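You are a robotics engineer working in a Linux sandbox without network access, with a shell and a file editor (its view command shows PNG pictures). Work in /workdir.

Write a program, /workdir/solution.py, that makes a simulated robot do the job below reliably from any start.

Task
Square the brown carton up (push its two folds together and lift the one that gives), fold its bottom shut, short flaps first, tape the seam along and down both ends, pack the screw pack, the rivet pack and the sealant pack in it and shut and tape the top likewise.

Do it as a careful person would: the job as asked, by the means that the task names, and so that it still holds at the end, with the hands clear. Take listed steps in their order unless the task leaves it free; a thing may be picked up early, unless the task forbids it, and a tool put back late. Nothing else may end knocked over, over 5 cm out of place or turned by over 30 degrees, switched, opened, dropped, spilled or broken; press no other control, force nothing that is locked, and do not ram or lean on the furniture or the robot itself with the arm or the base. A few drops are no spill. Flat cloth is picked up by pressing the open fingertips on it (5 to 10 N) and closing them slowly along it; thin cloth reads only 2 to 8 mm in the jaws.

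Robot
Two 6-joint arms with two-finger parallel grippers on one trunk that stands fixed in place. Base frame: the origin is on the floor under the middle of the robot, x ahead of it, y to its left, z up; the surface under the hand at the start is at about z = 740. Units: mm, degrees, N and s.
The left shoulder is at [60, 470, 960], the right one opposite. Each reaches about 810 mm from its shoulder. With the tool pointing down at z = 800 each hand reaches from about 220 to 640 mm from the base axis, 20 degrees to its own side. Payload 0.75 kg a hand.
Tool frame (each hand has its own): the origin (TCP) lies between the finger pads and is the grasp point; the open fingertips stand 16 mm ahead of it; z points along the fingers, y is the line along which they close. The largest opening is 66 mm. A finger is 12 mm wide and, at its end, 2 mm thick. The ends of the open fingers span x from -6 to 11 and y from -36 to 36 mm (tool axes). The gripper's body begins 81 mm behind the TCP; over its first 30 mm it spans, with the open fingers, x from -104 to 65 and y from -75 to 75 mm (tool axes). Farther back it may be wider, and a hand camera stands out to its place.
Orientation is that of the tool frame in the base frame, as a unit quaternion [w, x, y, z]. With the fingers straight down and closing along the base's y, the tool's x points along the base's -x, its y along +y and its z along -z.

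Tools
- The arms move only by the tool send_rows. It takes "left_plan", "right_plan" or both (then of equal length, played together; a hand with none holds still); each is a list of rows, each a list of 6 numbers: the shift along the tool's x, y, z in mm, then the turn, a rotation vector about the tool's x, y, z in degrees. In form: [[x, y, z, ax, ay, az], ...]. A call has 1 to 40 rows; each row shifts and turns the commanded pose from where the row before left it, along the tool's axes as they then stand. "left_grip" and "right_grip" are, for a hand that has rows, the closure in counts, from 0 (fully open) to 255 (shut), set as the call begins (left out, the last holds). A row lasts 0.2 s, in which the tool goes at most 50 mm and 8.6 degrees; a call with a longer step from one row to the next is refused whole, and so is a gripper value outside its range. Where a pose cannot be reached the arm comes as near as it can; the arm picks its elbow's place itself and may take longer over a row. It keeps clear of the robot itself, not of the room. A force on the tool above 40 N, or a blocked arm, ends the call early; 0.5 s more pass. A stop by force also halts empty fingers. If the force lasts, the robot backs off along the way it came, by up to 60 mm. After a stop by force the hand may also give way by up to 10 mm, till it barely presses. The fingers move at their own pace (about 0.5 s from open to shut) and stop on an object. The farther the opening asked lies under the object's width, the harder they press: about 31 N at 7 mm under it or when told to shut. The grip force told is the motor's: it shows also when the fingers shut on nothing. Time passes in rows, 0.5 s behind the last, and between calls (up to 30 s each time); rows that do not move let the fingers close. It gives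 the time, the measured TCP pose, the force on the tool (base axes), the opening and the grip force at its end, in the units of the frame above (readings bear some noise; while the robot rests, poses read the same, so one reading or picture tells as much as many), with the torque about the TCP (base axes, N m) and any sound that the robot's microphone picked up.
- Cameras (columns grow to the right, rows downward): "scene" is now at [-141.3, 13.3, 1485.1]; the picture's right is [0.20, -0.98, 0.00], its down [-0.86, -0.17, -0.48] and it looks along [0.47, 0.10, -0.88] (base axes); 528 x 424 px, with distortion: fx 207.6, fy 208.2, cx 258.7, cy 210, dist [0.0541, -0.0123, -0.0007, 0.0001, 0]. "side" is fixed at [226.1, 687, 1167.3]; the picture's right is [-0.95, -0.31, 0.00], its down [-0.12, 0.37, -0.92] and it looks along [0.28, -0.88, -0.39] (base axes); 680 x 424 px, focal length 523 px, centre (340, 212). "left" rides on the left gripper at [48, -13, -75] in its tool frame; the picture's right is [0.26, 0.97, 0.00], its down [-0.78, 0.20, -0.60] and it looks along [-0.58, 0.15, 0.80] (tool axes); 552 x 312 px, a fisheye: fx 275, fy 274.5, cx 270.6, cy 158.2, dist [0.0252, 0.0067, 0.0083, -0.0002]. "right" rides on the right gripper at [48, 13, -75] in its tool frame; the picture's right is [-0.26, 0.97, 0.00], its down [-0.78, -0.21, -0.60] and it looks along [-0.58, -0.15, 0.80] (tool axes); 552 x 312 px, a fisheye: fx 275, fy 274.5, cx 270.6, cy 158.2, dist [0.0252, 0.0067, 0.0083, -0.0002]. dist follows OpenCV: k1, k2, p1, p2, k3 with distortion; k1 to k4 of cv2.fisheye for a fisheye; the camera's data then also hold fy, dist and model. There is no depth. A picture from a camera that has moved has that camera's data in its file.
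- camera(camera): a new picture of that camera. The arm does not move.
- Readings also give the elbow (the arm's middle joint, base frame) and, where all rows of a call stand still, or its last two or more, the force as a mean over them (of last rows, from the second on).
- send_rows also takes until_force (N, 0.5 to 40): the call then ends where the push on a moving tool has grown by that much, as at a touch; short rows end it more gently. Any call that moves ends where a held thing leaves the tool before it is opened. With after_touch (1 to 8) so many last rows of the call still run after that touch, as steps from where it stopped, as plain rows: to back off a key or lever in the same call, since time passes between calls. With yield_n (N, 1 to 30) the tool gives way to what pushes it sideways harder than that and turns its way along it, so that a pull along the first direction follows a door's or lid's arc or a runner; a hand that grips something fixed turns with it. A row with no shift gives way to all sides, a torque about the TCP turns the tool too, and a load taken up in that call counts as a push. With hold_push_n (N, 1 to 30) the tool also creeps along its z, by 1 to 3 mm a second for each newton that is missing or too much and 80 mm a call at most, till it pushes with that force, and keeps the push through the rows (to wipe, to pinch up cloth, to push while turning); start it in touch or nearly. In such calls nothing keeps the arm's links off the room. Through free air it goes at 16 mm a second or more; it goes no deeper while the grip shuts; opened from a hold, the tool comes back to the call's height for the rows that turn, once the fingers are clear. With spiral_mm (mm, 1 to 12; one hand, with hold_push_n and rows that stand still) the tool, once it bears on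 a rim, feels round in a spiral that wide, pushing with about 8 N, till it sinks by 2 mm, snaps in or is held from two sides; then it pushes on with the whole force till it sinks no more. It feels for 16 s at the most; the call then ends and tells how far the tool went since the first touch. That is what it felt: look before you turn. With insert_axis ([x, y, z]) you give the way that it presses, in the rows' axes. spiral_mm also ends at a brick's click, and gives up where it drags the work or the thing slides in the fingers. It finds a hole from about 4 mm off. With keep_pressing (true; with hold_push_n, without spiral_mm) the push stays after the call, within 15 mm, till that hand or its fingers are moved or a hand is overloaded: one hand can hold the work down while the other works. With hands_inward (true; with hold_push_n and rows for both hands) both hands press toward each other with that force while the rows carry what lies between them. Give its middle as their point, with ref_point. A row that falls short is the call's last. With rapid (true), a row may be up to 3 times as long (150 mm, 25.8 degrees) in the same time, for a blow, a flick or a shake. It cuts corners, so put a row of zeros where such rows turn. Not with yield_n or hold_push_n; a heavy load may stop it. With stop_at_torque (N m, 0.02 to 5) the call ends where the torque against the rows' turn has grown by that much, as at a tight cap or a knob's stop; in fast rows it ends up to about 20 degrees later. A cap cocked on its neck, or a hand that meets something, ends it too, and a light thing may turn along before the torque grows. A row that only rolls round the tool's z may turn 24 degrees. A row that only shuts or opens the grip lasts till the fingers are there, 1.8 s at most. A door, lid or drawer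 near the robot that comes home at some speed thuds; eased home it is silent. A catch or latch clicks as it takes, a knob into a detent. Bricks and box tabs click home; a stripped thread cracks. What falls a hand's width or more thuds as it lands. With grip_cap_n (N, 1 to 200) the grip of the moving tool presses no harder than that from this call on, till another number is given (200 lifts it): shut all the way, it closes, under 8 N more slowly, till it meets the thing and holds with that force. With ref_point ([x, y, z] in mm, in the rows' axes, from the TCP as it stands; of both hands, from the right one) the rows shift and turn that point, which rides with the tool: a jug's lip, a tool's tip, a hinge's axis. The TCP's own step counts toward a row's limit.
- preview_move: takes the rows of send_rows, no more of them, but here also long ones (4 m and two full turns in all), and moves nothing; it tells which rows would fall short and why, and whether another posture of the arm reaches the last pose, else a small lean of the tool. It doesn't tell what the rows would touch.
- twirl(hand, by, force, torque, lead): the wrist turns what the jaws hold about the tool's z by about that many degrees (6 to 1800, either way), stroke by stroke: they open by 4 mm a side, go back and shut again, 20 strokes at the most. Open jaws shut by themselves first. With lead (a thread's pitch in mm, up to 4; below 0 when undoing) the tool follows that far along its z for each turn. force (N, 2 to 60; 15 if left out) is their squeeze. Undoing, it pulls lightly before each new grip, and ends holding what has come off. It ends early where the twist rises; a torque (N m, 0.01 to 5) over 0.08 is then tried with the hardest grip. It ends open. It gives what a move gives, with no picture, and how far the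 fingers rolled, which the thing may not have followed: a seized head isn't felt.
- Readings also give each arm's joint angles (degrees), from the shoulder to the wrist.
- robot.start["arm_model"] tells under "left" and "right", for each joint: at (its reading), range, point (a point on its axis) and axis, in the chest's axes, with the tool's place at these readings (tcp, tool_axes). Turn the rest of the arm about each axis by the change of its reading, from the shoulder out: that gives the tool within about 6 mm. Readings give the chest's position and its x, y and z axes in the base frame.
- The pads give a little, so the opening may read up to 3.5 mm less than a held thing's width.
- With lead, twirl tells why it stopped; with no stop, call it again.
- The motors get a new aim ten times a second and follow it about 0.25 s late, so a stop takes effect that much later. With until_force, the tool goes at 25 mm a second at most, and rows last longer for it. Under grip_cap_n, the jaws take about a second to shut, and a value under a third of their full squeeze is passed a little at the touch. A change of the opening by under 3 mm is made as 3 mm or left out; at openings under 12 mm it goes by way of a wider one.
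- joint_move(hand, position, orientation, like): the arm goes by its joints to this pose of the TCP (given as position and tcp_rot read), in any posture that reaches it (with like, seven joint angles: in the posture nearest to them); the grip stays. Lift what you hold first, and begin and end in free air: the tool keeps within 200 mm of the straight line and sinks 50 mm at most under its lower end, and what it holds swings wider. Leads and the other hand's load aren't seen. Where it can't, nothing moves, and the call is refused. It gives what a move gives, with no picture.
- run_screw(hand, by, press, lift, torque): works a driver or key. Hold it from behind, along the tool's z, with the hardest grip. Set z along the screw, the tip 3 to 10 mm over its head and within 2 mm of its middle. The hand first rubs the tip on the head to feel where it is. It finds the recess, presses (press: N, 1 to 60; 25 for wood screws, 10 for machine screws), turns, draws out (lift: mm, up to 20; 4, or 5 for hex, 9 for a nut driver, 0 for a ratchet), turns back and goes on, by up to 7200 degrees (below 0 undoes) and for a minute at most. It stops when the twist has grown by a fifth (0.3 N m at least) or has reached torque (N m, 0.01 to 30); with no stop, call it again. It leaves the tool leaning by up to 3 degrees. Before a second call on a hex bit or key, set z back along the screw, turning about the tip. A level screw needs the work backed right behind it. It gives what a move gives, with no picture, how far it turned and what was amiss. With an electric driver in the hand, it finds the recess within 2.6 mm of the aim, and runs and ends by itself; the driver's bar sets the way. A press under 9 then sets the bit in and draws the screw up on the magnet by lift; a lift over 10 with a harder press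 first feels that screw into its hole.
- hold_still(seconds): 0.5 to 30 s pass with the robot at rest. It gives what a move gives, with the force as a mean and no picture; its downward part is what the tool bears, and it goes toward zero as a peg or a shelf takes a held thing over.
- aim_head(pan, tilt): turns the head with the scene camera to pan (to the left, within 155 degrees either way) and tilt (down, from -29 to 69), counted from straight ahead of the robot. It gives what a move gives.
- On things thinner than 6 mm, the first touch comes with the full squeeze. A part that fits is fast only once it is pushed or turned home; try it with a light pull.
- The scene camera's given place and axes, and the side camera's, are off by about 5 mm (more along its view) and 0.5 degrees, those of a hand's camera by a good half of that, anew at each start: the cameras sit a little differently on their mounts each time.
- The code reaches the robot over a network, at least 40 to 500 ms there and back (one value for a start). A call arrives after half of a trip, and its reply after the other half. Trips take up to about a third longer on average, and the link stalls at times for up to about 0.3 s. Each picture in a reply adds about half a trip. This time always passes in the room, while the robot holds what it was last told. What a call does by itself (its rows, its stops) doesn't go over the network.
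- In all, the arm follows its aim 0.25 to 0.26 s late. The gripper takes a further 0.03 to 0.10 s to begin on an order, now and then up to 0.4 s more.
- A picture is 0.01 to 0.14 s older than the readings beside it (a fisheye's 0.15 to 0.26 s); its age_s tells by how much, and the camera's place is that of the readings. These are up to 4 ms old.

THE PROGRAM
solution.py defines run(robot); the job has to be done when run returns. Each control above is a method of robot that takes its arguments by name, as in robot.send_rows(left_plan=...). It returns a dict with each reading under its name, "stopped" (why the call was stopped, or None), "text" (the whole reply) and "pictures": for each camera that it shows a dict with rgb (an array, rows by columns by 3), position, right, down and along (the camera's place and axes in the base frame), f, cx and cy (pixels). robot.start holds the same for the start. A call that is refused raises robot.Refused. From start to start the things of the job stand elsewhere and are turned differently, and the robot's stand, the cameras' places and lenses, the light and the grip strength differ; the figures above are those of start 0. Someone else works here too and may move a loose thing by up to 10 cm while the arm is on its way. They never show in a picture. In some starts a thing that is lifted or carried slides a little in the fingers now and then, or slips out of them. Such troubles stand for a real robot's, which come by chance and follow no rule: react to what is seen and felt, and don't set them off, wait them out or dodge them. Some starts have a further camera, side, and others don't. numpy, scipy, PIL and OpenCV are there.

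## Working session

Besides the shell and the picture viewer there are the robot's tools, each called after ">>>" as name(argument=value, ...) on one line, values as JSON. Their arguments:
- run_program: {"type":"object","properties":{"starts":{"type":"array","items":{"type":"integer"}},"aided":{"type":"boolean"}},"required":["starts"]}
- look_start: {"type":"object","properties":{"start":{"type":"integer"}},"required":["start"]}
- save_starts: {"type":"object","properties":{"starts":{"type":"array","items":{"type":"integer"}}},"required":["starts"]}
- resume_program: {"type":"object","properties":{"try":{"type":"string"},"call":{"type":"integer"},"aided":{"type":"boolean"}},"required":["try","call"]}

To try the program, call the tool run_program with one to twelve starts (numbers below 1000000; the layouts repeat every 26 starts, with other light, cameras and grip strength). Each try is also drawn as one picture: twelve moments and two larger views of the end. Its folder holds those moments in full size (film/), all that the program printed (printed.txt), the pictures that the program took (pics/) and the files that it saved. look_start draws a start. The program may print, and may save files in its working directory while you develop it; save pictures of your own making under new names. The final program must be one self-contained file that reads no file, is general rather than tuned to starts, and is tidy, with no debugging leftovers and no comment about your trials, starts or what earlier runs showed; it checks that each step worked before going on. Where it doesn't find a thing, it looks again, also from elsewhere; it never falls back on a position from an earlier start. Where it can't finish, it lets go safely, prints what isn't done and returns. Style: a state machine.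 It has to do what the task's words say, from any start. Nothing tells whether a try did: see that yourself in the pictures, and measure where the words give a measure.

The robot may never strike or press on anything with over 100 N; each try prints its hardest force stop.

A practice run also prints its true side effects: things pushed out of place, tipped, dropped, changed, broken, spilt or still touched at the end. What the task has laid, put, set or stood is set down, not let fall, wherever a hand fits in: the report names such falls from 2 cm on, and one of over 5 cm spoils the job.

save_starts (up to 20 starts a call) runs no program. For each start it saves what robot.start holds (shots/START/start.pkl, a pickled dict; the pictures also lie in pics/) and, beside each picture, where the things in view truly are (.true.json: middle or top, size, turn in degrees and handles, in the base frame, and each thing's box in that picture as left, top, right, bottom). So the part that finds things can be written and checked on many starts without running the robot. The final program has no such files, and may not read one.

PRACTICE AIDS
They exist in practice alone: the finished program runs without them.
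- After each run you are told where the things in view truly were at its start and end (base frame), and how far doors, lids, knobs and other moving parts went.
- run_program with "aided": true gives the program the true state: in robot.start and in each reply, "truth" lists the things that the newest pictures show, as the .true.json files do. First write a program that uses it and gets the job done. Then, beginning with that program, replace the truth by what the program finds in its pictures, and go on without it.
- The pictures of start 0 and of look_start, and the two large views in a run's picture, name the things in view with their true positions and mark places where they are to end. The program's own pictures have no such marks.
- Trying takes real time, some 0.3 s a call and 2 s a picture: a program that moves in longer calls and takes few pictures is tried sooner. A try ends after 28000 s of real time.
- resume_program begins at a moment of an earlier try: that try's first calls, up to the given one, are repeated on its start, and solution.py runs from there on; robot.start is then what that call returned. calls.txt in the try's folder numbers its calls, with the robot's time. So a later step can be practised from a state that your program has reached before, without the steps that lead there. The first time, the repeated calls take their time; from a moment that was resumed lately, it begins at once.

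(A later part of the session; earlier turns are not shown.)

```bash
cd /workdir && cat src/job.py
```

```text
# ---------------------------------------------------------------- the job

FLAT_PLACE, WORK_PLACE = on_bench(432, -110, -80), on_bench(400, -158, -72)
RESTS = [vec(80, y, TABLE) for y in (-90, 0, 20, 90, 110)]
SLOTS = {"screw pack": (-48, 42), "rivet pack": (58, 40), "sealant pack": (0, -32)}
LEANS = (0, -7, 7, -14, 14, -21, 21, -28, 28)
UP, CREASED, SPRUNG, DOWN = (0, 0, 0, 0), (45, 45, 0, 0), (80, 80, 53, 53), (90, 90, 90, 90)
BENT = (70, 70, 22, 22), (80, 80, 53, 22), (80, 80, 22, 53)
SPREAD = dict(right=SHUT, left=OPEN)
MOST_VISITS = 10
LEVEL, WRIST_UP = vec(0, 0, 100, 0, 0, 0), vec(0, 0, 100, -90, -90, 0)


class Job(Senses):
    """The state machine: each state does one step, checks it and returns the next state."""

    def __init__(self, robot):
        super().__init__(robot)
        self.unpacked, self.seams, self.tapings = list(PACKS), 0, 0
        self.held = self.gun_home = self.handle_width = None

    def run(self):
        state, visits = self.survey, collections.Counter()
        while state and visits[state] < MOST_VISITS:
            visits[state] += 1
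            try:
                state = state()
            except (Trouble, self.robot.Refused) as trouble:
                print(f"{state.__name__}: {trouble}")
                state = self.recover
        if state:
            self.give_up()

    def give_up(self):
        with contextlib.suppress(Trouble, self.robot.Refused):
            self.let_go()
        undone = ["squaring the carton up"] * (self.carton is None) + ["shutting and taping its bottom"] * (self.seams == 0)
        print("Not done:", ", ".join([*undone, *[f"packing the {name}" for name in self.unpacked], "shutting and taping its top"]))

    def let_go(self):
        """Takes the hands off the carton, puts back what they carry and parks them."""
        arms = self.arms
        name, carrier, pose, rise = self.held if self.held and arms.width[self.held[1]] > 10 else [None] * 4
        arms.move(grip={h: max(arms.opening[h], 24) for h in HANDS if h != carrier}, wait=1, **arms.goal)
        for hand in sorted(HANDS, key=lambda h: -arms.at(h).p[2]):
            if hand == carrier:
                arms.withdraw(hand, 0, 1250 if name == GUN else 1070)
            elif not arms.parked(hand):
                arms.withdraw(hand, 80, 1070)
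                self.park(hand)
        if name == GUN:
            self.return_gun()
        elif name:
            self.put(carrier, pose, rise)
        self.held = None

    def recover(self):
        """After any trouble: lets go, looks how far the job has truly come and goes on from there."""
        self.let_go()
        last = self.carton
        if last is None:
            return self.clear_bench if self.calibrated else self.survey
        if self.seams and self.unpacked:
            shapes = [(dict(lying=0, upper=UP, lower=90), self.check_contents)]
            shapes += [] if last.lower else [(dict(lying=0), self.tip_over), (dict(lying=1), self.set_upright)]
        elif last.upper[FAR] > 30:
            shapes = [(dict(upper=SPRUNG), self.shut_again), (dict(upper=DOWN), self.check_seam)]
        elif last.upper[RIGHT] > 30:
            shapes = [*[(dict(upper=upper), self.fold_long) for upper in (CREASED, *BENT)], (dict(upper=SPRUNG), self.shut_again)]
        elif self.seams:
            shapes = [(dict(upper=UP), self.fold_top), (dict(upper=CREASED), self.fold_top)]
        else:
            shapes = [(dict(lying=0, corner=corner), self.overfold) for corner in (45, 70, 95, 120)]
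            if last.lying:
                shapes += [(dict(corner=corner), self.stand) for corner in (8, 32, 56, 80)]
        return self.recognise(shapes, 160, range(-24, 25, 8))

    def survey(self):
        self.robot.aim_head(**GAZE)
        self.park(*HANDS)
        self.arms.move(grip={h: OPEN for h in HANDS})
        self.calibrate()
        return self.clear_bench

    def easiest(self, options, others, rise):
        """Of (cost, hand, pose, ...) the cheapest that can be reached from above and keeps the hand clear of other things."""
        for _, hand, pose, *rest in sorted(options, key=lambda option: option[0]):
            body = pose @ hand_points(OPEN)
            joints = [self.arms.solve(hand, tool, PARK, margin=5) for tool in (pose, pose + rise * Z, before_taking(pose))]
            clear = body[:, 2].min() > (TABLE if pose.p[2] > TABLE else BENCH) + 3 and clearance(body, others) > 6
            if clear and all(q is not None and q[2] > 26 and q[4] > 15 for q in joints):
                return hand, pose, *rest
        raise Trouble("no hand can get at it")

    def others(self, name):
        return [pack_block(other, self.things[other]) for other in self.unpacked if other != name]

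    def take(self, name, hand, grasp, rise):
        """Picks a thing up, the tool posed as `grasp` in its frame."""
        arms, pose = self.arms, self.things[name] @ grasp
        opening, squeeze = (44, HARDEST) if name == GUN else (OPEN, GENTLY)
        arms.go(42, grip={hand: OPEN}, **{hand: arms.posture(hand, pose + rise * Z)})
        arms.settle(hand)
        arms.go(20, **{hand: before_taking(pose)})
        self.things[name] = self.see_closely(name, hand)
        pose = self.things[name] @ grasp
        arms.go(15, grip={hand: opening}, **{hand: pose + 45 * Z})
        self.see_closely(name, hand)
        arms.steer(hand, pose + 32 * Z)
        arms.steer(hand, pose + Z, times=2)
        check(arms.miss(hand) < 10, f"the fingers have not got round the {name}")
        arms.go(grip={hand: SHUT}, squeeze=squeeze, wait=6)
        arms.withdraw(hand, 0, pose.p[2] + rise)
        self.held = name, hand, pose, arms.aim(hand).p[2] - pose.p[2]
        check(arms.width[hand] > 10, f"the {name} has not come along")

    def put(self, hand, pose, rise):
        arms = self.arms
        arms.go(30, **{hand: arms.posture(hand, pose + rise * Z)})
        arms.go(15, **{hand: pose + 15 * Z})
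        check(arms.miss(hand) < 14, "something is in the way")
        arms.steer(hand, pose + 2 * Z)
        arms.go(grip={hand: min(arms.width[hand] + 14, OPEN)}, wait=1)
        self.held = None
        arms.go(20, **{hand: pose + rise * Z})
        arms.go(42, **{hand: PARK})

    def clear_bench(self):
        """Sets the packs aside on the robot's own table, one at a time."""
        self.see(*self.unpacked)
        waiting = [name for name in self.unpacked if self.things[name].p[2] < TABLE]
        if not waiting:
            return self.shift_flat
        name = min(waiting, key=lambda name: self.things[name].p[0])
        pack, others = self.things[name], self.others(name)
        hand, pose, pitch, roll = self.easiest([(abs(pitch) + 4 * abs(lean) + 5 * (pose := on_pack(pack, pitch, lean, roll)).R[0, 0], hand, pose, pitch, roll)
                                                for hand, pitch, lean, roll in itertools.product(HANDS, range(-54, 55, 9), LEANS, (0, 180))], others, 150)
        free = [Pose(p, turn(Z, yaw)) for p in RESTS for yaw in (0, 180, -25, 25, 155, 205) if clearance(p[None] + 20 * Z, others) > 48]
        _, down = self.easiest([(np.linalg.norm(rotvec(pose.R.T @ (down := on_pack(rest, pitch, 0, roll)).R)) / 20 - 50 * abs(rest.R[0, 0]) + rest.p[1] / 10, hand, down)
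                                for rest in free], others, 70)
        self.take(name, hand, pack.inv() @ pose, 150)
        self.put(hand, down, 70)
        return self.clear_bench

    def shift_flat(self):
        """Slides the flat carton to where both hands reach its folds: pressed in the middle it shifts, near its end it turns."""
        arms, flat, self.carton = self.arms, self.see_flat(), None
        self.see(GUN)
        place = FLAT_PLACE + max(0, 40 - clearance(FLAT_PLACE @ [(310, 0, 30)], gun_blocks(self.things[GUN]))) * Y
        shift, twist = place @ (100, 0, 0) - flat @ (100, 0, 0), wrap(yaw_of(place) - yaw_of(flat))
        log(shift, twist)
        if np.linalg.norm(shift) < 18 and abs(twist) < 5:
            return self.square
        shares, twist = np.linspace(0, 1, 5), np.clip(twist + np.clip(twist, -4, 4), -40, 40)
        if np.linalg.norm(shift) > (18 if abs(twist) < 9 else 50):
            way = [flat @ (75, 0, 14) + share * (shift + 8 * unit(shift)) for share in shares]
        else:
            way = [flat.about(flat @ (100, 0, 0), Z, share * twist) @ (240, 0, 14) for share in shares]
        yaws = heading(way[2] - SHOULDER["right"]) + (shares - 0.5) * twist
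        arms.go(42, grip=dict(right=SHUT), right=arms.posture("right", on_flat(way[0] + 55 * Z, yaws[0])))
        arms.go(8, right=[on_flat(way[0], yaws[0], -force * Z) for force in (0, 4, 8)])
        way = np.array(way) + np.clip(arms.at("right") @ FINGERTIP - way[0], -8, 8) * Z
        slide = [on_flat(b, yaw, 3 * unit(b - a) - 7 * Z) for a, b, yaw in zip(way, way[1:], yaws[1:])]
        arms.go(10, right=[on_flat(way[0], yaws[0], -5 * Z), *slide, on_flat(way[-1], yaws[-1], -5 * Z), on_flat(way[-1] + 20 * Z, yaws[-1])])
        arms.go(42, right=[on_flat(way[-1] + 75 * Z, yaws[-1]), PARK])
        return self.shift_flat

    def square(self):
        """Pushes the flat carton's folds together and lifts the right one, past the right angle so that it stays open."""
        arms, flat = self.arms, self.flat

        def beside(gap, height):
            return dict(left=on_left_fold(flat, gap, height), right=on_right_fold(flat, 3, 11, gap=gap) + height * Z)

        def lift(step, *stages):
            """Each stage gives the carton's corner, both hands' tilts and the push. Tells how far apart the folds then are."""
            arms.go(step, step / 2, left=[on_left_fold(flat, 0, bench["left"], tilt, push * X - 6 * Z) for _, tilt, _, push in stages],
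                    right=[on_right_fold(flat + bench["right"] * Z, corner, tilt, push) for corner, _, tilt, push in stages])
            peek(self, 'side')
            return np.linalg.norm(arms.at("left") @ FINGERTIP - arms.at("right") @ vec(-5, 0, 7))

        arms.go(grip=dict(left=4.5, right=45), **{h: arms.posture(h, pose) for h, pose in beside(16, 70).items()})
        arms.settle(*HANDS)
        arms.go(15, **beside(12, 8))
        arms.go(4, left=on_left_fold(flat, 12, force=-4 * Z), right=beside(12, -3)["right"].pushing(-7 * Z))
        bench = dict(left=np.clip(arms.off("left")[2] - 1, 0, 8), right=np.clip(arms.off("right")[2] + 1, -8, 3))
        span = lift(4, (3, 36, 11, 0), (3, 36, 11, 8), (12, 36, 11, 8), *[(12, 30 + 2 * k, 12 + 4 * (-1) ** k, 18) for k in range(7)])
        shrunk = span - lift(5, (16, 40, 20, 17), (24, 40, 25, 12), (36, 40, 28, 7))
        log(span, shrunk)
        if not 1 < shrunk < 25:
            lift(8, (20, 36, 22, 6), (3, 36, 11, 4), (3, 36, 11, 0))
            raise Trouble("the carton has not opened")
        arc = ((36, 40, 28), (48, 43, 25), (60, 46, 10), (72, 48, -3), (85, 49, -10), (97, 49, -15))
        lift(8, *[(*stage, 3) for stage in arc[1:]], *[(*stage, 1) for stage in arc[-2::-1]], (30, 40, 25, 0))
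        arms.go(25, left=[on_left_fold(flat, 10, 30, 40), on_left_fold(flat, 20, 120)], right=[on_right_fold(flat, 30, 25, gap=15) + up * Z for up in (10, 120)])
        arms.go(42, left=PARK, right=PARK)
        self.carton = Carton(flat @ Pose((85 * cosd(34), 0, 0)), lying=1, corner=34)
        self.see_carton((-12, -6, 0, 6, 12))
        return self.stand

    def pinch(self, hand):
        self.arms.go(grip={hand: SHUT}, wait=3)
        check(0.7 < self.arms.width[hand] < 8, f"the {hand} hand has missed its flap")

    def stand(self):
        """Takes the lying carton by the upper one of its bottom flaps and stands it up, bottom uppermost."""
        arms, lying = self.arms, self.carton
        if lying.corner < 18:
            return self.shift_flat
        pinch = pinching(lying, -10, 0)
        scoop = [pinch.about(pinch.p, lying.place.R[:, 0], -pitch) + lying.place.R @ (0, depth, up) for pitch, depth, up in
                 ((45, -62, 110), (45, -62, 8), (32, -25, -2), (16, 0, -2))]
        arms.go(42, grip=dict(right=50), right=arms.posture("right", scoop[0], vec(70, 0, 140, -100, 60, 50)))
        arms.go(12, right=scoop[1])
        arms.go(12, right=scoop[2:])
        self.pinch("right")
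        corner = lying.corner + 16
        self.carton = Carton(WORK_PLACE @ Pose(20 * X), corner=corner)
        end = pinching(self.carton, -10, 0)
        way = {r: scoop[-1].toward(end, (r - 16) / 74) for r in (18, 30, 45, 68, 90)}
        arms.go(15, 5, right=[pose + (BENCH + 221 * sind(r) + 170 * sind(corner + 4) * cosd(r) + 15 - pose.p[2]) * Z for r, pose in way.items()])
        arms.go(5, right=end)
        arms.go(grip=dict(right=40), wait=2)
        arms.go(30, right=[end.back(95), PARK])
        self.see_carton((-16, -8, 0, 8, 16))
        return self.overfold

    def overfold(self):
        """Shifts the far wall past the right angle while the left hand stops the rest, so that the carton stays square."""
        arms, carton = self.arms, self.carton
        pinch = pinching(carton)
        above = pinch.back(110).about(pinch.back(95).p, carton.place.R[:, 0], 15)
        arms.go(42, grip=dict(left=SHUT, right=50), left=arms.posture("left", on_left_wall(carton, 70) + 60 * Z, WRIST_UP), right=arms.posture("right", above))
        arms.settle(*HANDS)
        arms.go(15, left=on_left_wall(carton, 15), right=pinch)
        self.pinch("right")
        corners = (*np.linspace(carton.corner, 136, 6), 120, 100, 80) if carton.corner < 78 else (80,)
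        shapes = [Carton(WORK_PLACE + 2 * Z, corner=corner) for corner in corners]
        arms.go(8, left=[on_left_wall(shape) for shape in shapes], right=[pinching(shape) for shape in shapes])
        arms.go(20, left=on_left_wall(shapes[-1], 90) + 60 * Z, right=(pinching(shapes[-1]) + -2 * Z).pushing(-5 * Z))
        self.see_carton((-8, 0, 8), place=WORK_PLACE, corner=80)
        return self.fold_left

    def crease(self, *hands):
        """Bends short flaps all the way in, so that they no longer stand up.

        One hand alone pushes close to the wall that the other holds, so as not to push the walls askew."""
        arms, angles = self.arms, (0, 15, 30, 45, 60, 80, 104)
        holder, = set(HANDS) - set(hands) or [None]
        top = self.carton.top() @ Pose(OWN_SIDE.get(holder, 0) * 85 * (self.carton.across() - Y))
        aside = lambda angle: np.interp(angle, (30, 65), (24 * OWN_SIDE.get(holder, 0), 0))
        drag = -2.5 * OWN_SIDE.get(holder, 0) * top.R[:, 1]
        hold = {holder: [arms.aim(holder).pushing(top.R @ (-4 * OWN_SIDE[holder] * cosd(a) * (a > 0), 0, -5)) for a in angles]} if holder else {}
        arms.go(grip={h: 52 for h in hands}, **{h: arms.posture(h, on_short_flap(top, h, 0, aside(0), gap=60) + 50 * Z) for h in hands})
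        arms.settle(*hands)
        arms.go(12, **{h: [on_short_flap(top, h, 0, aside(0), gap=gap) for gap in (50, 4)] for h in hands})
        arms.go(7, **{h: [on_short_flap(top, h, a, aside(a), force=4.5 * (a > 0)).pushing(drag * (40 < a < 90)) for a in angles] for h in hands}, **hold); peek(self, 'side')
        arms.go(15, **{h: [on_short_flap(top, h, a, aside(90), gap=gap) for a, gap in ((75, 4), (50, 4), (0, 30))] for h in hands})
        self.see_carton((-5, 0, 5), place=on_bench(*top.p[:2], yaw_of(top)), corner=90, upper=(45, 45 * ("right" in hands), 0, 0))

    def fold_left(self):
        self.crease("left")
        return self.fold_right

    def fold_right(self):
        arms, pinch, hold = self.arms, self.arms.aim("right"), on_near_flap(self.carton.top())
        arms.go(15, grip=dict(left=56), left=[hold.back(70), hold]); peek(self, 'side')
        self.pinch("left")
        arms.go(grip=dict(right=30), wait=2, right=pinch)
        arms.go(20, right=pinch.back(95))
        self.crease("right")
        arms.go(grip=dict(left=30), wait=2, left=hold)
        arms.go(20, left=hold.back(70))
        return self.fold_long

    def fold_top(self):
        self.centred()
        self.crease(*HANDS)
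        return self.fold_long

    def centred(self):
        """The standing carton; if it has strayed from the work place, both hands first move it back by its end walls."""
        arms, carton = self.arms, self.see_carton()
        off = WORK_PLACE.inv() @ carton.place
        if np.linalg.norm(off.p) < 25 and abs(yaw_of(off)) < 5:
            return carton

        def hold(top, *stages):
            return {h: [by_end_wall(top, h, *stage) for stage in stages] for h in HANDS}

        begin, end = carton.top(), carton.but(place=WORK_PLACE).top()
        arms.go(grip={h: OPEN for h in HANDS}, **{h: arms.posture(h, by_end_wall(begin, h, 50, 40)) for h in HANDS})
        arms.go(6, **hold(begin, (10, 0), (0, 0), (0, 0, 9), (0, 6, 9)))
        arms.go(6, 2, **hold(end, (0, 6, 9), (0, 0, 9), (0, 0), (15, 0)))
        arms.go(20, **hold(end, (50, 80)))
        self.park(*HANDS)
        return self.see_carton(place=WORK_PLACE)

    def push_long(self, hand, **holder):
        """A stiff flap is first pushed close to the hand that holds the carton, so as not to turn it."""
        arms, top = self.arms, self.carton.top()
        arc = (0, 0), (25, 0), (45, 3), (65, 6), (80, 9), (90, 15)
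        stages = [*[(*stage, 15) for stage in arc], (68, 0, 15), (68, 0), *arc[-2:]] if holder else arc
        before, *way = [on_long_flap(top, hand, angle, SPREAD[hand], *more) for angle, *more in stages]
        arms.go(20, grip={hand: SPREAD[hand]}, **{hand: [on_long_flap(top, hand, 0, SPREAD[hand], out=140), before]})
        arms.go(7, **{hand: way}, **holder)

    def keep_shut(self):
        """The left hand stays across the seam and holds both long flaps down."""
        pose, tips = on_long_flap(self.carton.top(), "right", 90), [self.arms.at(h) @ FINGERTIP for h in HANDS]
        self.arms.go(right=[pose, pose + 100 * Z, PARK])
        tips = self.see_carton(upper=DOWN, corner=90).top().inv() @ tips
        log("      tips", *map(ints, tips))
        if (np.abs(tips[:, 1] - (0, 30)) > 45).any() or tips[:, 2].max() > 28:
            self.carton = self.carton.but(upper=CREASED)
            raise Trouble("the long flaps have not gone down")
        check(yaw_of(self.carton.place) > yaw_of(WORK_PLACE) - 7, "the carton has turned too far to be taped")
        return self.fetch_gun

    def fold_long(self):
        """Bends the long flaps in over the short ones; then one hand after the other lets go and pushes its flap down."""
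        arms, top = self.arms, self.centred().top()
        arms.go(20, grip={h: 48 for h in HANDS}, **{h: [arms.posture(h, forking(top, h, -10).back(40)), forking(top, h, -10)] for h in HANDS})
        arms.go(8, **{h: [forking(top, h, 50), forking(top, h, 75, 3), forking(top, h, 98, 5)] for h in HANDS})
        arms.go(swing=3, grip={h: 16 for h in HANDS}, **{h: [bending(top, h, a, 1, 5) for a in (12, 25, 45)] for h in HANDS})
        arms.go(swing=3, grip={h: SHUT for h in HANDS}, wait=2, **{h: [bending(top, h, a, force=4) for a in (45, 52)] for h in HANDS}); peek(self, 'side')
        make_way = [bending(top, "left", a, force=11).pushing(f * top.R[:, 1]) for a, f in ((48, 1), (40, 3), (25, 3), (20, 1), (20, 0))]
        for hand, other_hand in (("right", dict(left=make_way)), ("left", {})):
            loose = bending(top, hand, 35) + 6 * Z
            arms.go(swing=4, **{hand: loose})
            arms.go(grip={hand: 16}, wait=1)
            arms.go(15, **{hand: [loose.back(45), loose.back(85)]})
            self.push_long(hand, **other_hand)
        return self.keep_shut

    def shut_again(self):
        """Pushes long flaps down that have been shut before."""
        top = self.centred().top()
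        for hand in SPREAD:
            self.arms.go(**{hand: self.arms.posture(hand, on_long_flap(top, hand, 0) + top.R @ (OWN_SIDE[hand] * 90, 0, 20))})
            self.push_long(hand)
        return self.keep_shut

    def fetch_gun(self):
        self.see(GUN)
        self.gun_home = self.gun_home or self.things[GUN]
        self.take(GUN, "right", holding_gun(Pose()), 220)
        return self.seat_gun

    def seat_gun(self):
        """The gun droops in the fingers: its nose is propped on the bench while the hand turns square to it."""
        def prop(step, swing, *stages):
            self.arms.go(step, swing, right=[self.arms.posture("right", propping_gun(*stage), LEVEL) for stage in stages])

        self.see_seat()
        prop(25, 6, (45, 40, 70))
        prop(10, 4, (45, 40), (45, 25), (45, 10), (48, 0), (60, 0))
        prop(25, 6, (75, 0, 30), (90, 0, 140))
        check(abs(self.see_seat()[0]) < 14, "the tape gun sits askew in the fingers")
        self.handle_width = self.arms.width["right"]
        return self.tape_right_end

    def roll(self, step, *stages, twist=0):
        self.arms.go(step, 4, right=[rolling(self.carton.top(), self.seat, twist, *stage) for stage in stages])

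    def twist(self):
        """A push on the roller twists the gun between the fingers, and their opening tells by how much."""
        return PAD_TWIST * np.clip(self.arms.width["right"] - self.handle_width, 0, 7)

    def tape_right_end(self):
        """Sets the roller on the wall and rolls it up to the edge."""
        arms, z = self.arms, -41
        self.roll(25, (AT_WALL + 60, 20, -30), (AT_WALL + 30, z, -45))
        check(arms.miss("right") < 22, "the tape gun has met something on its way")
        self.roll(6, (AT_WALL, z, -45, (-3, 0)))
        for _ in range(9):
            self.roll(6, (AT_WALL, z, -45, (-6.5, 0)), twist=-self.twist())
            below = -roller_height(self.carton.top(), arms.at("right"), self.seat, -self.twist())
            if below < 12:
                return self.tape_seam
            z += min(below - 7, 13)
        raise Trouble("the roller does not get up the wall")

    def tape_seam(self):
        """Rolls over the edge and along the seam; once the tape holds the flaps, the left hand moves aside and holds the carton."""
        arms, top, r = self.arms, self.carton.top(), ROLLER_RADIUS

        def roll_on(*way):
            """Where the roller bears on the flaps, the hand's height tells how far the gun has slid along its handle."""
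            self.roll(*way)
            self.seat[1] += arms.off("right")[2]

        roll_on(6, (AT_WALL + 2, -10, -42), (AT_WALL + 4, 10, -32), (AT_WALL - 8, r + 14, -15), (108, r + 10, -5), (108, r, 0), (108, r, 0, (0, -11)))
        roll_on(6, (108, r, 0, (0, -8)), (20, r, 5, (-2, -8)), (20, r, 5, (0, -10)))
        straddle = arms.aim("left"); peek(self, 'side')
        arms.go(grip=dict(left=30), left=[straddle, straddle + 40 * Z, arms.posture("left", on_far_corner(top, 28))])
        arms.go(6, left=[on_far_corner(top), on_far_corner(top, force=27)])
        roll_on(12, (20, r, 5, (0, -8)), (-112, r, 20, (0, -8)))
        check("rip" in arms.heard, "no tape has come off the roll")
        return self.tape_left_end

    def tape_left_end(self):
        """Presses the roller on the wall until tape is heard to come off the roll, and then rolls it down.

        The hand follows the gun's twist, or else the roller would sink before the tape sticks."""
        arms, top = self.arms, self.carton.top()
        self.roll(6, (-116, ROLLER_RADIUS, 25), (-AT_WALL, 15, 45), (-AT_WALL - 8, 2, 62), (-AT_WALL - 10, -14, 70), (-AT_WALL, -14, 70))
        rolled, twist, shift = 0, 0, 2
        while shift < 27 and rolled < 60 and roller_height(top, arms.at("right"), self.seat, self.twist()) > -45:
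            arms.steer("right", rolling(top, self.seat, twist, shift - AT_WALL, -14 - rolled, 70, (3, 0)))
            log("      roller", ints([roller_height(top, arms.at("right"), self.seat, self.twist()), self.twist(), twist, shift]))
            ripping = "rip" in arms.heard
            if rolled and "snap" in arms.heard:
                break
            if rolled or ripping or twist > 12:
                rolled, twist = rolled + 9, twist + (0 if rolled and ripping else 2)
            elif self.twist() > twist - 1:
                twist += 2
            else:
                shift += 3
        peek(self, 'side')
        self.roll(6, (-AT_WALL - 14, -50, 62))
        arms.go(left=[on_far_corner(top), *[on_far_corner(top, up) + top.R @ (x, y, 0) for x, y, up in ((0, 0, 18), (-105, 52, 18), (-305, 52, 53))], PARK])
        self.roll(15, (-185, -35, 30), (-205, -30, 15))
        self.roll(25, (-190, 60, 10), (120, 80, 0))
        return self.return_gun

    def return_gun(self):
        """Puts the gun back. If it has slid far along its handle, it would fall when turned level, and is first laid down and taken anew."""
        arms = self.arms
        arms.go(25, 6, right=arms.posture("right", propping_gun(90, 0, 200), LEVEL))
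        along = self.see_seat()[1]
        if along > 35:
            way = [laying_gun(75, along) + 30 * Z, *[laying_gun(angle, along) for angle in range(75, -1, -15)]]
        else:
            way = [holding_gun(self.gun_home, *np.clip(self.seat, -20, (20, 35, 20))) + up * Z for up in (240, 2)]
        arms.go(25, 6, right=arms.posture("right", way[0]))
        arms.go(10, right=way[1:]); peek(self, 'side')
        arms.go(grip=dict(right=44), wait=2)
        self.held = None
        arms.go(right=[way[-1] + 120 * Z, PARK])
        if along > 35:
            self.fetch_gun()
            self.return_gun()
        return self.check_seam

    def check_seam(self):
        """The tape has to hold the flaps down, and to reach down both ends."""
        held_down = self.recognise([(dict(upper=DOWN), True), (dict(upper=SPRUNG), False)], 60, (-6, 0, 6))
        self.tapings += 1
        if not all(map(self.see_tape, HANDS)):
            if self.tapings < 3 or not held_down:
                return self.shut_again
            print(f"Not done: tape is not seen down both ends of the {'top' if self.seams else 'bottom'} seam")
        self.see_carton(upper=DOWN, corner=90)
        self.seams, self.tapings = self.seams + 1, 0
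        return self.tip_over if self.unpacked else None

    def roll_over(self, y, z, roll, then):
        """Takes the carton by its end walls at y, z and gives it a quarter turn toward the robot, after which it is as `then`."""
        arms, carton = self.arms, self.carton
        corners = carton.place.inv() @ np.concatenate([panel.corners() for panel in carton.panels()]) - (0, y, z)
        height = lambda angle: -(corners @ turn(X, angle)[2]).min()
        begin, end = carton.place @ Pose((0, y, 0)), WORK_PLACE @ Pose((0, -40, 0))

        def hold(step, *stages):
            arms.go(step, 4, **{h: [on_end_wall(begin.toward(end, angle / 90), h, 0, height(angle) + up, roll + angle, gap, force)
                                    for angle, up, gap, force in stages] for h in HANDS})

        arms.go(grip={h: OPEN for h in HANDS}, **{h: arms.posture(h, on_end_wall(begin, h, 0, z + 40, roll, 70), WRIST_UP) for h in HANDS})
        arms.settle(*HANDS)
        hold(20, (0, 0, 40, 0), (0, 0, 10, 0))
        hold(3, (0, 0, 0, 0), (0, 0, 0, 14))
        hold(10, *[(angle, 14, 0, 14) for angle in range(0, 91, 15)], (90, 0, 0, 14))
        hold(12, (90, 0, 0, 0), (90, 5, 35, 0), (90, 40, 70, 0))
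        self.carton = then
        self.see_carton(place=end @ Pose((0, z + BENCH - carton.pose().p[2], 0)))

    def tip_over(self):
        self.roll_over(45, 146, -45, self.carton.but(lying=1))
        return self.set_upright

    def set_upright(self):
        self.roll_over(22, 129, -90, self.carton.but(lying=0, upper=UP, lower=90))
        self.park(*HANDS)
        return self.pack

    def pack(self):
        """Puts the next pack in. The hand nearly fills the carton, so it leans, and sets the pack down on one edge."""
        name = self.unpacked[0]
        self.see(*self.unpacked)
        pack, place = self.things[name], self.centred().place
        body, slot = hand_points(2 * PACKS[name][1] + 12), Pose((*SLOTS[name], 2 * BOARD))

        def inside(pitch, lean, roll):
            return on_pack(slot, pitch, 0, roll).about(slot @ (0, -np.sign(lean) * PACKS[name][1], 0), X, lean)

        def room(way):
            points = inside(*way) @ body
            gaps = (END - 12, SIDE) - np.abs(points[points[:, 2] < 2 * RIM + FLAP + 25, :2]).max(0)
            return gaps.min() + gaps.sum() / 10

        ways = [way for way in itertools.product(range(-36, 37, 4), range(-20, 21, 4), (0, 180))
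                if all(self.arms.solve("right", place @ inside(*way) + up * Z, PARK, margin=12) is not None for up in (0, 215))]
        pitch, lean, roll = way = max(ways, key=room)
        log(name, way, room(way))
        _, pose = self.easiest([(abs(lean) + (pose := on_pack(pack @ Pose(R=turn(Z, end)), pitch, lean, roll)).R[1, 0], "right", pose)
                                for lean in LEANS for end in (0, 180)], self.others(name), 70)
        self.take(name, "right", pack.inv() @ pose, 70)
        self.arms.go(30, right=Pose((150, -200, TABLE + 200), pose.R))
        self.put("right", self.see_carton().place @ inside(*way), 215)
        return self.check_contents

    def check_contents(self):
        inside = self.see_contents()
        self.unpacked = [name for name in PACKS if name not in inside]
        return self.pack if self.unpacked else self.fold_top
```

```bash
cd /workdir && ls runs/105_start240 | grep -v "^ck_\|^p[0-9]"; cat whole.py; cat exp/aid.py; cat src/arms.py
```

```text
calls.txt
film
film.png
joints2.txt
log.txt
pics
printed.txt
solution.py
import sys; sys.path.insert(0,'/workdir/exp')
from aid import *
def run(robot):
    j=begin(robot)
    play(j,'survey')
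# truth-backed seeing and a runner with checkpoints
from geo import *
import dev, traceback
def fake(j): return j.robot.r.__class__.__name__=='Fake'
def truth_carton(S,old=None,off=-3*X):
    t=S['brown carton']; f=vec(*t['centre'])+off
    th=next((S[k]['now'] for k in('left wall','right wall') if k in S),180-S['back wall']['now'] if 'back wall' in S else 90)
    ang=lambda names:[S[n+' flap']['now'] if n+' flap' in S else (old.upper[k] if old else 0) for k,n in enumerate(names)]
    if t['tilt']<20: return Carton(on_bench(*f[:2],t['yaw'])@Pose((85*cosd(th),0,0)),1,th,old.upper if old else [0]*4)
    yaw=wrap(t['yaw']+80,180)-80; P=on_bench(*f[:2],yaw); half=vec(85*cosd(th),85*sind(th)+1.8,0)
    if abs(wrap(t['yaw']-yaw))<90 and f[2]>830: return Carton(P@Pose(half),0,th,ang(['left bottom','right bottom','front bottom','back bottom']),0)
    return Carton(P@Pose(half*(1,-1,1)),0,180-th,ang(['left top','right top','back top','front top']),90)
def offset(j): return getattr(j,'off',-3*X)
_fc=dev.find_carton; _ft=dev.find_thing; SHARES=[]
def _w(f):
    def g(*a,**k): r=f(*a,**k); SHARES.append(round(r[1],2)); return r
    return g
dev.find_carton=_w(_fc); dev.find_thing=_w(_ft)
def shares(): o=' '.join(map(str,SHARES)); SHARES.clear(); return o
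_see_carton=Job.see_carton
def see_carton(j,*a,**k):
    c=j.carton.but(**k)
    if fake(j): j.carton=c; return c
    try: n=_see_carton(j,*a,**k)
    finally: tell(j)
    d=c.place.inv()@n.place; o=f'      carton {ints(n.place.p[:2])} y{yaw_of(n.place):.0f} c{n.corner:.0f} moved {ints([*d.p[:2],yaw_of(d)])} fit {shares()}'
    if 'brown carton' in j.robot.seen:
        T=truth_carton(j.robot.seen,c,offset(j)); e=T.place.inv()@n.place; o+=f' err {ints([*e.p[:2],yaw_of(e),n.corner-T.corner])}'
    log(o); return n
Job.see_carton=see_carton
def report(j,n):
    t=j.robot.seen.get(n if n!=GUN else 'red tape gun'); P=j.things[n]
    return f' {n[:3]} {ints([*P.p,yaw_of(P)])}'+(f' err {ints([*(P.p-t["centre"]-offset(j))[:2],wrap(yaw_of(P)-t["yaw"]-90*(n!=GUN),180)])}' if t else '')
_see=Job.see
def see(j,*names):
    if fake(j):
        for n in names: j.things.setdefault(n,on_bench(443,-568,16)+29*Z if n==GUN else Pose(RESTS[list(PACKS).index(n)]))
        return
    try: _see(j,*names)
    finally: log('     ',*[report(j,n) for n in names if n in j.things],'fit',shares())
Job.see=see
_closely=Job.see_closely
def see_closely(j,n,h):
    if fake(j): return j.things[n]
    P=j.things[n]
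    try: r=j.things[n]=_closely(j,n,h)
    finally: log('      close',report(j,n),'moved',ints((j.things[n].p-P.p)[:2]),'fit',shares()); j.things[n]=P
    return r
Job.see_closely=see_closely
_see_flat=Job.see_flat
def see_flat(j):
    if fake(j): j.flat=FLAT_PLACE if hasattr(j,'_f') else j.flat; j._f=1; return j.flat
    r=_see_flat(j); tell(j); return r
Job.see_flat=see_flat
def resettle(j): j.arms.unsettled=set(HANDS); j.arms.friction={h:FRICTION for h in HANDS}; j.park(*HANDS)
def play(j,first,last=None,most=2):
    s=getattr(j,first); N=[]
    while s:
        n=s.__name__; N.append(n)
        if N.count(n)>(most if n in('recover','shut_again') else 9): log('!! gave up'); j.give_up(); break
        log('--',n)
        try: s=s()
        except Exception as e:
            log('  ',*[l.strip().split('line ')[-1] for l in traceback.format_exc().split('\n') if 'src/' in l][:4]); log('!!',traceback.format_exc().split('\n')[-2]); fake(j) and print('!! FAILED',traceback.format_exc()[-300:]); peek(j,'scene','side')
            if fake(j) or not isinstance(e,(Trouble,j.robot.Refused)): break
            s=j.recover
        mark(j,'after '+n)
        if n==last: break
    if not s: log('!! DONE')
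PANEL=[s+p for s in 'LRNF' for p in ('wall','up','low')]
def near(hand,T,w,carton,lim=8,skip=()):
    o=[]; B=carton.panels()
    for n,c in hand_parts(hand,w).items():
        p=T@cloud(c,9)
        o+=[f'{n}/{k}:{d:.0f}' for k,b in zip(PANEL,B) if (d:=b.distance(p))<lim and f'{n[:3]}/{k}' not in skip]
    return ' '.join(o)
_take=Job.take
def take(j,*a,**k):
    if fake(j): j.robot.r.least=20
    r=_take(j,*a,**k)
    if fake(j): j.robot.r.least=3
    return r
Job.take=take
def inspect(j):
    "close pictures of both end walls"
    T=j.carton.pose()
    for h in HANDS:
        s=OWN_SIDE[h]
        j.arms.go(42,grip={h:OPEN},**{h:aim_cam(j,h,T@(s*260,0,110),T@(s*110,0,20),nod=10)}); j.robot.camera(camera=h)
        j.arms.go(42,**{h:PARK})

_seat=Job.see_seat
def see_seat(j):
    if fake(j): j.seat=np.zeros(3); return j.seat
    r=_seat(j); t=j.robot.seen.get('red tape gun')
    if t: ax=j.arms.at('right').R.T@(vec(*t['centre'])-t['handles'][0]); log(f"      true droop {np.degrees(np.arctan2(ax[2],ax[0])):.0f}")
    return r
Job.see_seat=see_seat

dev.inspect=inspect
_rec=Job.recognise
def recognise(j,shapes,*a):
    if fake(j): return shapes[0][1]
    try: return _rec(j,shapes,*a)
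    finally: shares(); tell(j)
Job.recognise=recognise
def among(robot,*cases):
    "resumes the case (run, call, first[, last]) whose time fits"
    def clock(c): return next(float(l.split()[1]) for l in open(glob.glob(f'/workdir/runs/{c[0]}*/calls.txt')[0]) if l.split()[0]==str(c[1]))
    c=cases[0] if robot.__class__.__name__=='Fake' else min(cases,key=lambda c:abs(clock(c)-robot.start['clock']))
    log('case',c); j=begin(robot,c[:2]); play(j,*c[2:]); return j
_tape=Job.see_tape
Job.see_tape=lambda j,h: _tape(j,h) or fake(j)
_contents=Job.see_contents
def see_contents(j):
    r=_contents(j); return [n for n in PACKS if n not in j.unpacked[1:]] if fake(j) else r
Job.see_contents=see_contents
# ---------------------------------------------------------------- moving the arms

OPEN, SHUT = 66.0, 0.0
GENTLY, HARDEST = 18, 200                           # caps on the grip's force
PARK = vec(0, -15, 85, 0, 95, 0)
FINGERTIP = vec(3, 0, 16)
STIFFNESS = vec(1.4, 4.2, 3.5, 1.15, 2.6, 0.5)      # N m for each degree that a joint gives way
FRICTION = vec(0.25, 0.7, 0.55, 0.25, 0.3, 0.4)     # degrees by which a joint trails its command
MOST_TRIM = vec(4, 2, 2, 3, 2, 3)


class Trouble(Exception):
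    """A step cannot be done as planned."""


def check(condition, otherwise):
    if not condition:
        raise Trouble(otherwise)


def tip_at(point, R):
    """Tool pose that puts the middle between the fingertips at a point."""
    return Pose(np.asarray(point, float) - R @ FINGERTIP, R)


def sag(hand, q):
    """Degrees by which the joints give way under the part of the arm's weight that the motors do not make up for."""
    elbow, wrist, tool = arm_points(hand, q)
    return (joint_torques(hand, q, tool.pushing(3 * Z).pushing(4 * Z, wrist).wrench)
            + joint_torques(hand, q, tool.pushing(5 * Z, elbow).wrench) * (0, 1, 0, 0, 0, 0)) / STIFFNESS


def in_rows(aims, longest):
    """The aims, each a pose for every hand, with more put between those that are too far apart for one row."""
    rows = aims[:1]
    for a, b in zip(aims, aims[1:]):
        steps = [a[h].inv() @ b[h] for h in a]
        count = 1 + int(max(max(np.linalg.norm(s.p) / longest, np.linalg.norm(rotvec(s.R)) / 8.5) for s in steps))
        rows += [{h: a[h].toward(b[h], k / count) for h in a} for k in range(1, count)] + [b]
    return rows


class Arms:
    """Moves the tools to true poses: the joints' zero errors, friction and give are made up for in the commands."""

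    def __init__(self, robot):
        self.robot = robot
        self.zero, self.give, self.drift = ({h: np.zeros(6) for h in HANDS} for _ in range(3))
        self.friction, self.opening, self.trim = {h: FRICTION for h in HANDS}, {h: OPEN for h in HANDS}, {}
        self.read(robot.start)
        self.command, self.goal, self.unsettled = {}, {}, set()
        self.resume(*HANDS)

    def read(self, reply):
        self.angles = {h: np.delete(np.array(reply[h + "_joint angles"], float), 2) for h in HANDS}
        self.force = {h: np.array(reply[h + "_contact_force"], float) for h in HANDS}
        self.width = {h: reply[h + "_gripper_width"] for h in HANDS}
        self.stopped = reply.get("stopped")
        self.heard = " ".join(line for line in reply.get("text", "").splitlines() if "heard" in line)

    def joints(self, hand):
        """The true joint angles."""
        return self.angles[hand] + self.zero[hand]

    def at(self, hand):
        return arm_points(hand, self.joints(hand))[2]

    def aim(self, hand):
        return arm_points(hand, self.goal[hand])[2]

    def off(self, hand):
        return self.at(hand).p - self.aim(hand).p

    def miss(self, hand):
        return np.linalg.norm(self.off(hand))

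    def parked(self, hand):
        return np.abs(self.goal[hand] - PARK).max() < 5

    def solve(self, hand, pose, near, margin=2.0):
        """The joint angles within their ranges that reach a pose and are nearest to `near`; None if there are none."""
        options = [wrap(q - self.zero[hand]) for q in postures(hand, pose)]
        for q in options:
            roll = near[5] + wrap(q[5] - near[5])
            q[5] = np.clip(roll, -172.5, 172.5) if abs(roll) < 190 else q[5]    # the last joint may stop a little short
        options = [q + self.zero[hand] for q in options if (q > JOINT_LOW + margin).all() and (q < JOINT_HIGH - margin).all()]
        return min(options, key=lambda q: np.abs(q - near).sum(), default=None)

    def posture(self, hand, pose, near=PARK):
        q = self.solve(hand, pose, near)
        if q is None:
            raise Trouble(f"the {hand} hand cannot get to {pose.p.round()}")
        return q

    def leg(self, now, goals, step, swing):
        """Joint angles, row by row, that take the hands to their next waypoints together.

        A pose is approached along a straight line, a set of joint angles by turning the joints evenly."""
        count = 1
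        while True:
            rows, worst = {}, 0.0
            for h, goal in goals.items():
                rows[h], q = [], now[h]
                begin = before = arm_points(h, q)[2]
                for share in np.arange(1, count + 1) / count:
                    if isinstance(goal, Pose):
                        pose = begin.toward(goal, share)
                        after = self.solve(h, pose, q)
                        if after is None or count > 60 and np.abs(after - q).max() > 60:
                            raise Trouble(f"the {h} hand cannot get to {goal.p.round()}")
                    else:
                        after = now[h] + share * (goal - now[h])
                        pose = arm_points(h, after)[2]
                    worst = max(worst, np.linalg.norm(pose.p - before.p) / step, np.abs(after - q).max() / 15,
                                np.linalg.norm(rotvec(before.R.T @ pose.R)) / swing)
                    rows[h].append(after)
                    q, before = after, pose
            if worst <= 1.02:
                return rows
            count = int(np.ceil(count * worst))

    def plan(self, paths, step, swing):
        """The poses to command, row by row, for the hands' waypoints; and the goal, give and drift at their end."""
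        now, give, drift = ({h: state[h] for h in paths} for state in (self.goal, self.give, self.drift))
        lines = {h: [] for h in paths}
        for k in range(max(map(len, paths.values()), default=0)):
            goals = {h: path[min(k, len(path) - 1)] for h, path in paths.items()}
            for h, rows in self.leg(now, goals, step, swing).items():
                wanted = joint_torques(h, rows[-1], getattr(goals[h], "wrench", Pose.wrench)) / STIFFNESS + self.trim.get(h, 0)
                for share, q in zip(np.arange(1, len(rows) + 1) / len(rows), rows):
                    now[h], drift[h] = q, np.clip(drift[h] + (q - now[h]), -1, 1)
                    q = q + give[h] + share * (wanted - give[h]) + drift[h] * self.friction[h] + sag(h, q) - self.zero[h]
                    q[2] = max(q[2], UPPER_BEND + 6)
                    lines[h].append(arm_points(h, np.clip(q, JOINT_LOW + 0.5, JOINT_HIGH - 0.5))[2])
                give[h] = wanted
        return lines, (now, give, drift)

    def move(self, step=35.0, swing=7.0, grip=None, squeeze=HARDEST, wait=0, trim=None, **paths):
        """Sends the hands along their waypoints; `grip` gives openings in mm. False if the move was cut short."""
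        self.trim = trim or {}
        lines, ends = self.plan({h: p if isinstance(p, list) else [p] for h, p in paths.items()}, step, swing)
        grips = {h + "_grip": int(round(255 * (1 - opening / OPEN))) for h, opening in (grip or {}).items()}
        grips.update(dict(grip_cap_n=squeeze) if grip else {})
        self.opening.update(grip or {})
        still = {h: self.command[h] for h in grip or {}}
        queue = [{**still, **dict(zip(lines, poses))} for poses in zip(*lines.values())]
        queue += (queue[-1:] or [still]) * max(wait, not queue)
        heard = ""
        for _ in range(20):
            queue = in_rows([{h: self.command[h] for h in queue[0]}, *queue], min(2 * step + 5, 49))
            steps = {h: [a[h].inv() @ b[h] for a, b in zip(queue, queue[1:41])] for h in queue[0]}
            reply = self.robot.send_rows(**grips, **{h + "_plan": [[*s.p.tolist(), *rotvec(s.R).tolist()] for s in steps[h]] for h in steps})
            self.read(reply)
            self.heard = heard = heard + self.heard
            if self.stopped or "out of reach" in reply["text"]:
                self.resume(*[h for h in HANDS if h in steps or h in str(self.stopped)])
                brushed = re.search(r"row (\d+) \((left|right) hand\): the held thing left", reply["text"])
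                if not brushed or self.opening[brushed[2]] == SHUT:
                    return False
                queue = queue[min(int(brushed[1]), len(queue) - 1):]
                continue
            self.command.update(queue[:41][-1])
            queue = queue[41:]
            if not queue:
                for state, end in zip((self.goal, self.give, self.drift), ends):
                    state.update(end)
                return True
        return False

    def go(self, *limits, **more):
        """A move that has to get to its end. A wrist that has caught at its straight pose is sent on from there."""
        done = self.move(*limits, **more)
        ends = {h: more[h][-1] if isinstance(more[h], list) else more[h] for h in HANDS if h in more}
        free = {h: q for h, q in ends.items() if not isinstance(q, Pose)}
        for again in range(5):
            if done and all(np.abs(self.joints(h) - q).max() < 25 for h, q in free.items()):
                return self.settle(*free) if again else None
            check(not self.stopped and len(free) == len(ends), "an arm was stopped on its way")
            self.resume(*free)
            done = self.move(*limits, **free)
        raise Trouble("a wrist does not come round")

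    def resume(self, *hands):
        """Takes up from where the hands have been left, which is somewhat below their commands."""
        for hand in hands:
            q = self.goal[hand] = self.joints(hand)
            self.command[hand], self.give[hand] = arm_points(hand, q + 0.6 * sag(hand, q) - self.zero[hand])[2], np.zeros(6)
            self.unsettled.add(hand)

    def withdraw(self, hand, back, height):
        """Eases a hand off what it touches, back along its fingers and then up to a height, as far as it can get."""
        pose, way = self.aim(hand).back(back), [self.goal[hand]]
        rise = max(height - pose.p[2], 0)
        for goal in (pose.back(-back / 2), *[pose + up * Z for up in np.linspace(0, rise, 2 + int(rise / 38))]):
            q = self.solve(hand, goal, way[-1])
            if q is not None and np.abs(q - way[-1]).max() < 70:
                way.append(q)
        self.move(20, **{hand: way})

    def steer(self, hand, pose, times=1):
        """Takes a hand to a pose close by; by what it has fallen short so far is added to the command."""
        for _ in range(times):
            trim = np.clip(self.trim.get(hand, 0) + self.goal[hand] - self.joints(hand), -MOST_TRIM, MOST_TRIM)
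            self.go(12, 5, trim={hand: trim}, **{hand: pose})
            if self.miss(hand) < 3:
                break

    def settle(self, *hands):
        """In free air: comes up to the present aim from both sides, to learn the friction and what a stop has left in the command."""
        aims, errors = {h: self.goal[h] for h in hands if h in self.unsettled}, []
        for side in (1, -1) if aims else ():
            self.move(step=20, swing=4, **{h: [q + side * vec(2, -3, 3, 3, 3, 3), q] for h, q in aims.items()})
            errors.append({h: self.joints(h) - q for h, q in aims.items()})
        for h, q in aims.items():
            commanded = q + self.drift[h] * self.friction[h] + sag(h, q) - self.zero[h]
            self.command[h] = arm_points(h, commanded + (errors[0][h] + errors[1][h]) / 2)[2]
            self.friction[h] = np.clip(self.friction[h] + 0.35 * self.drift[h] * (errors[0][h] - errors[1][h]), 0, 2 * FRICTION)
            self.unsettled.discard(h)
```

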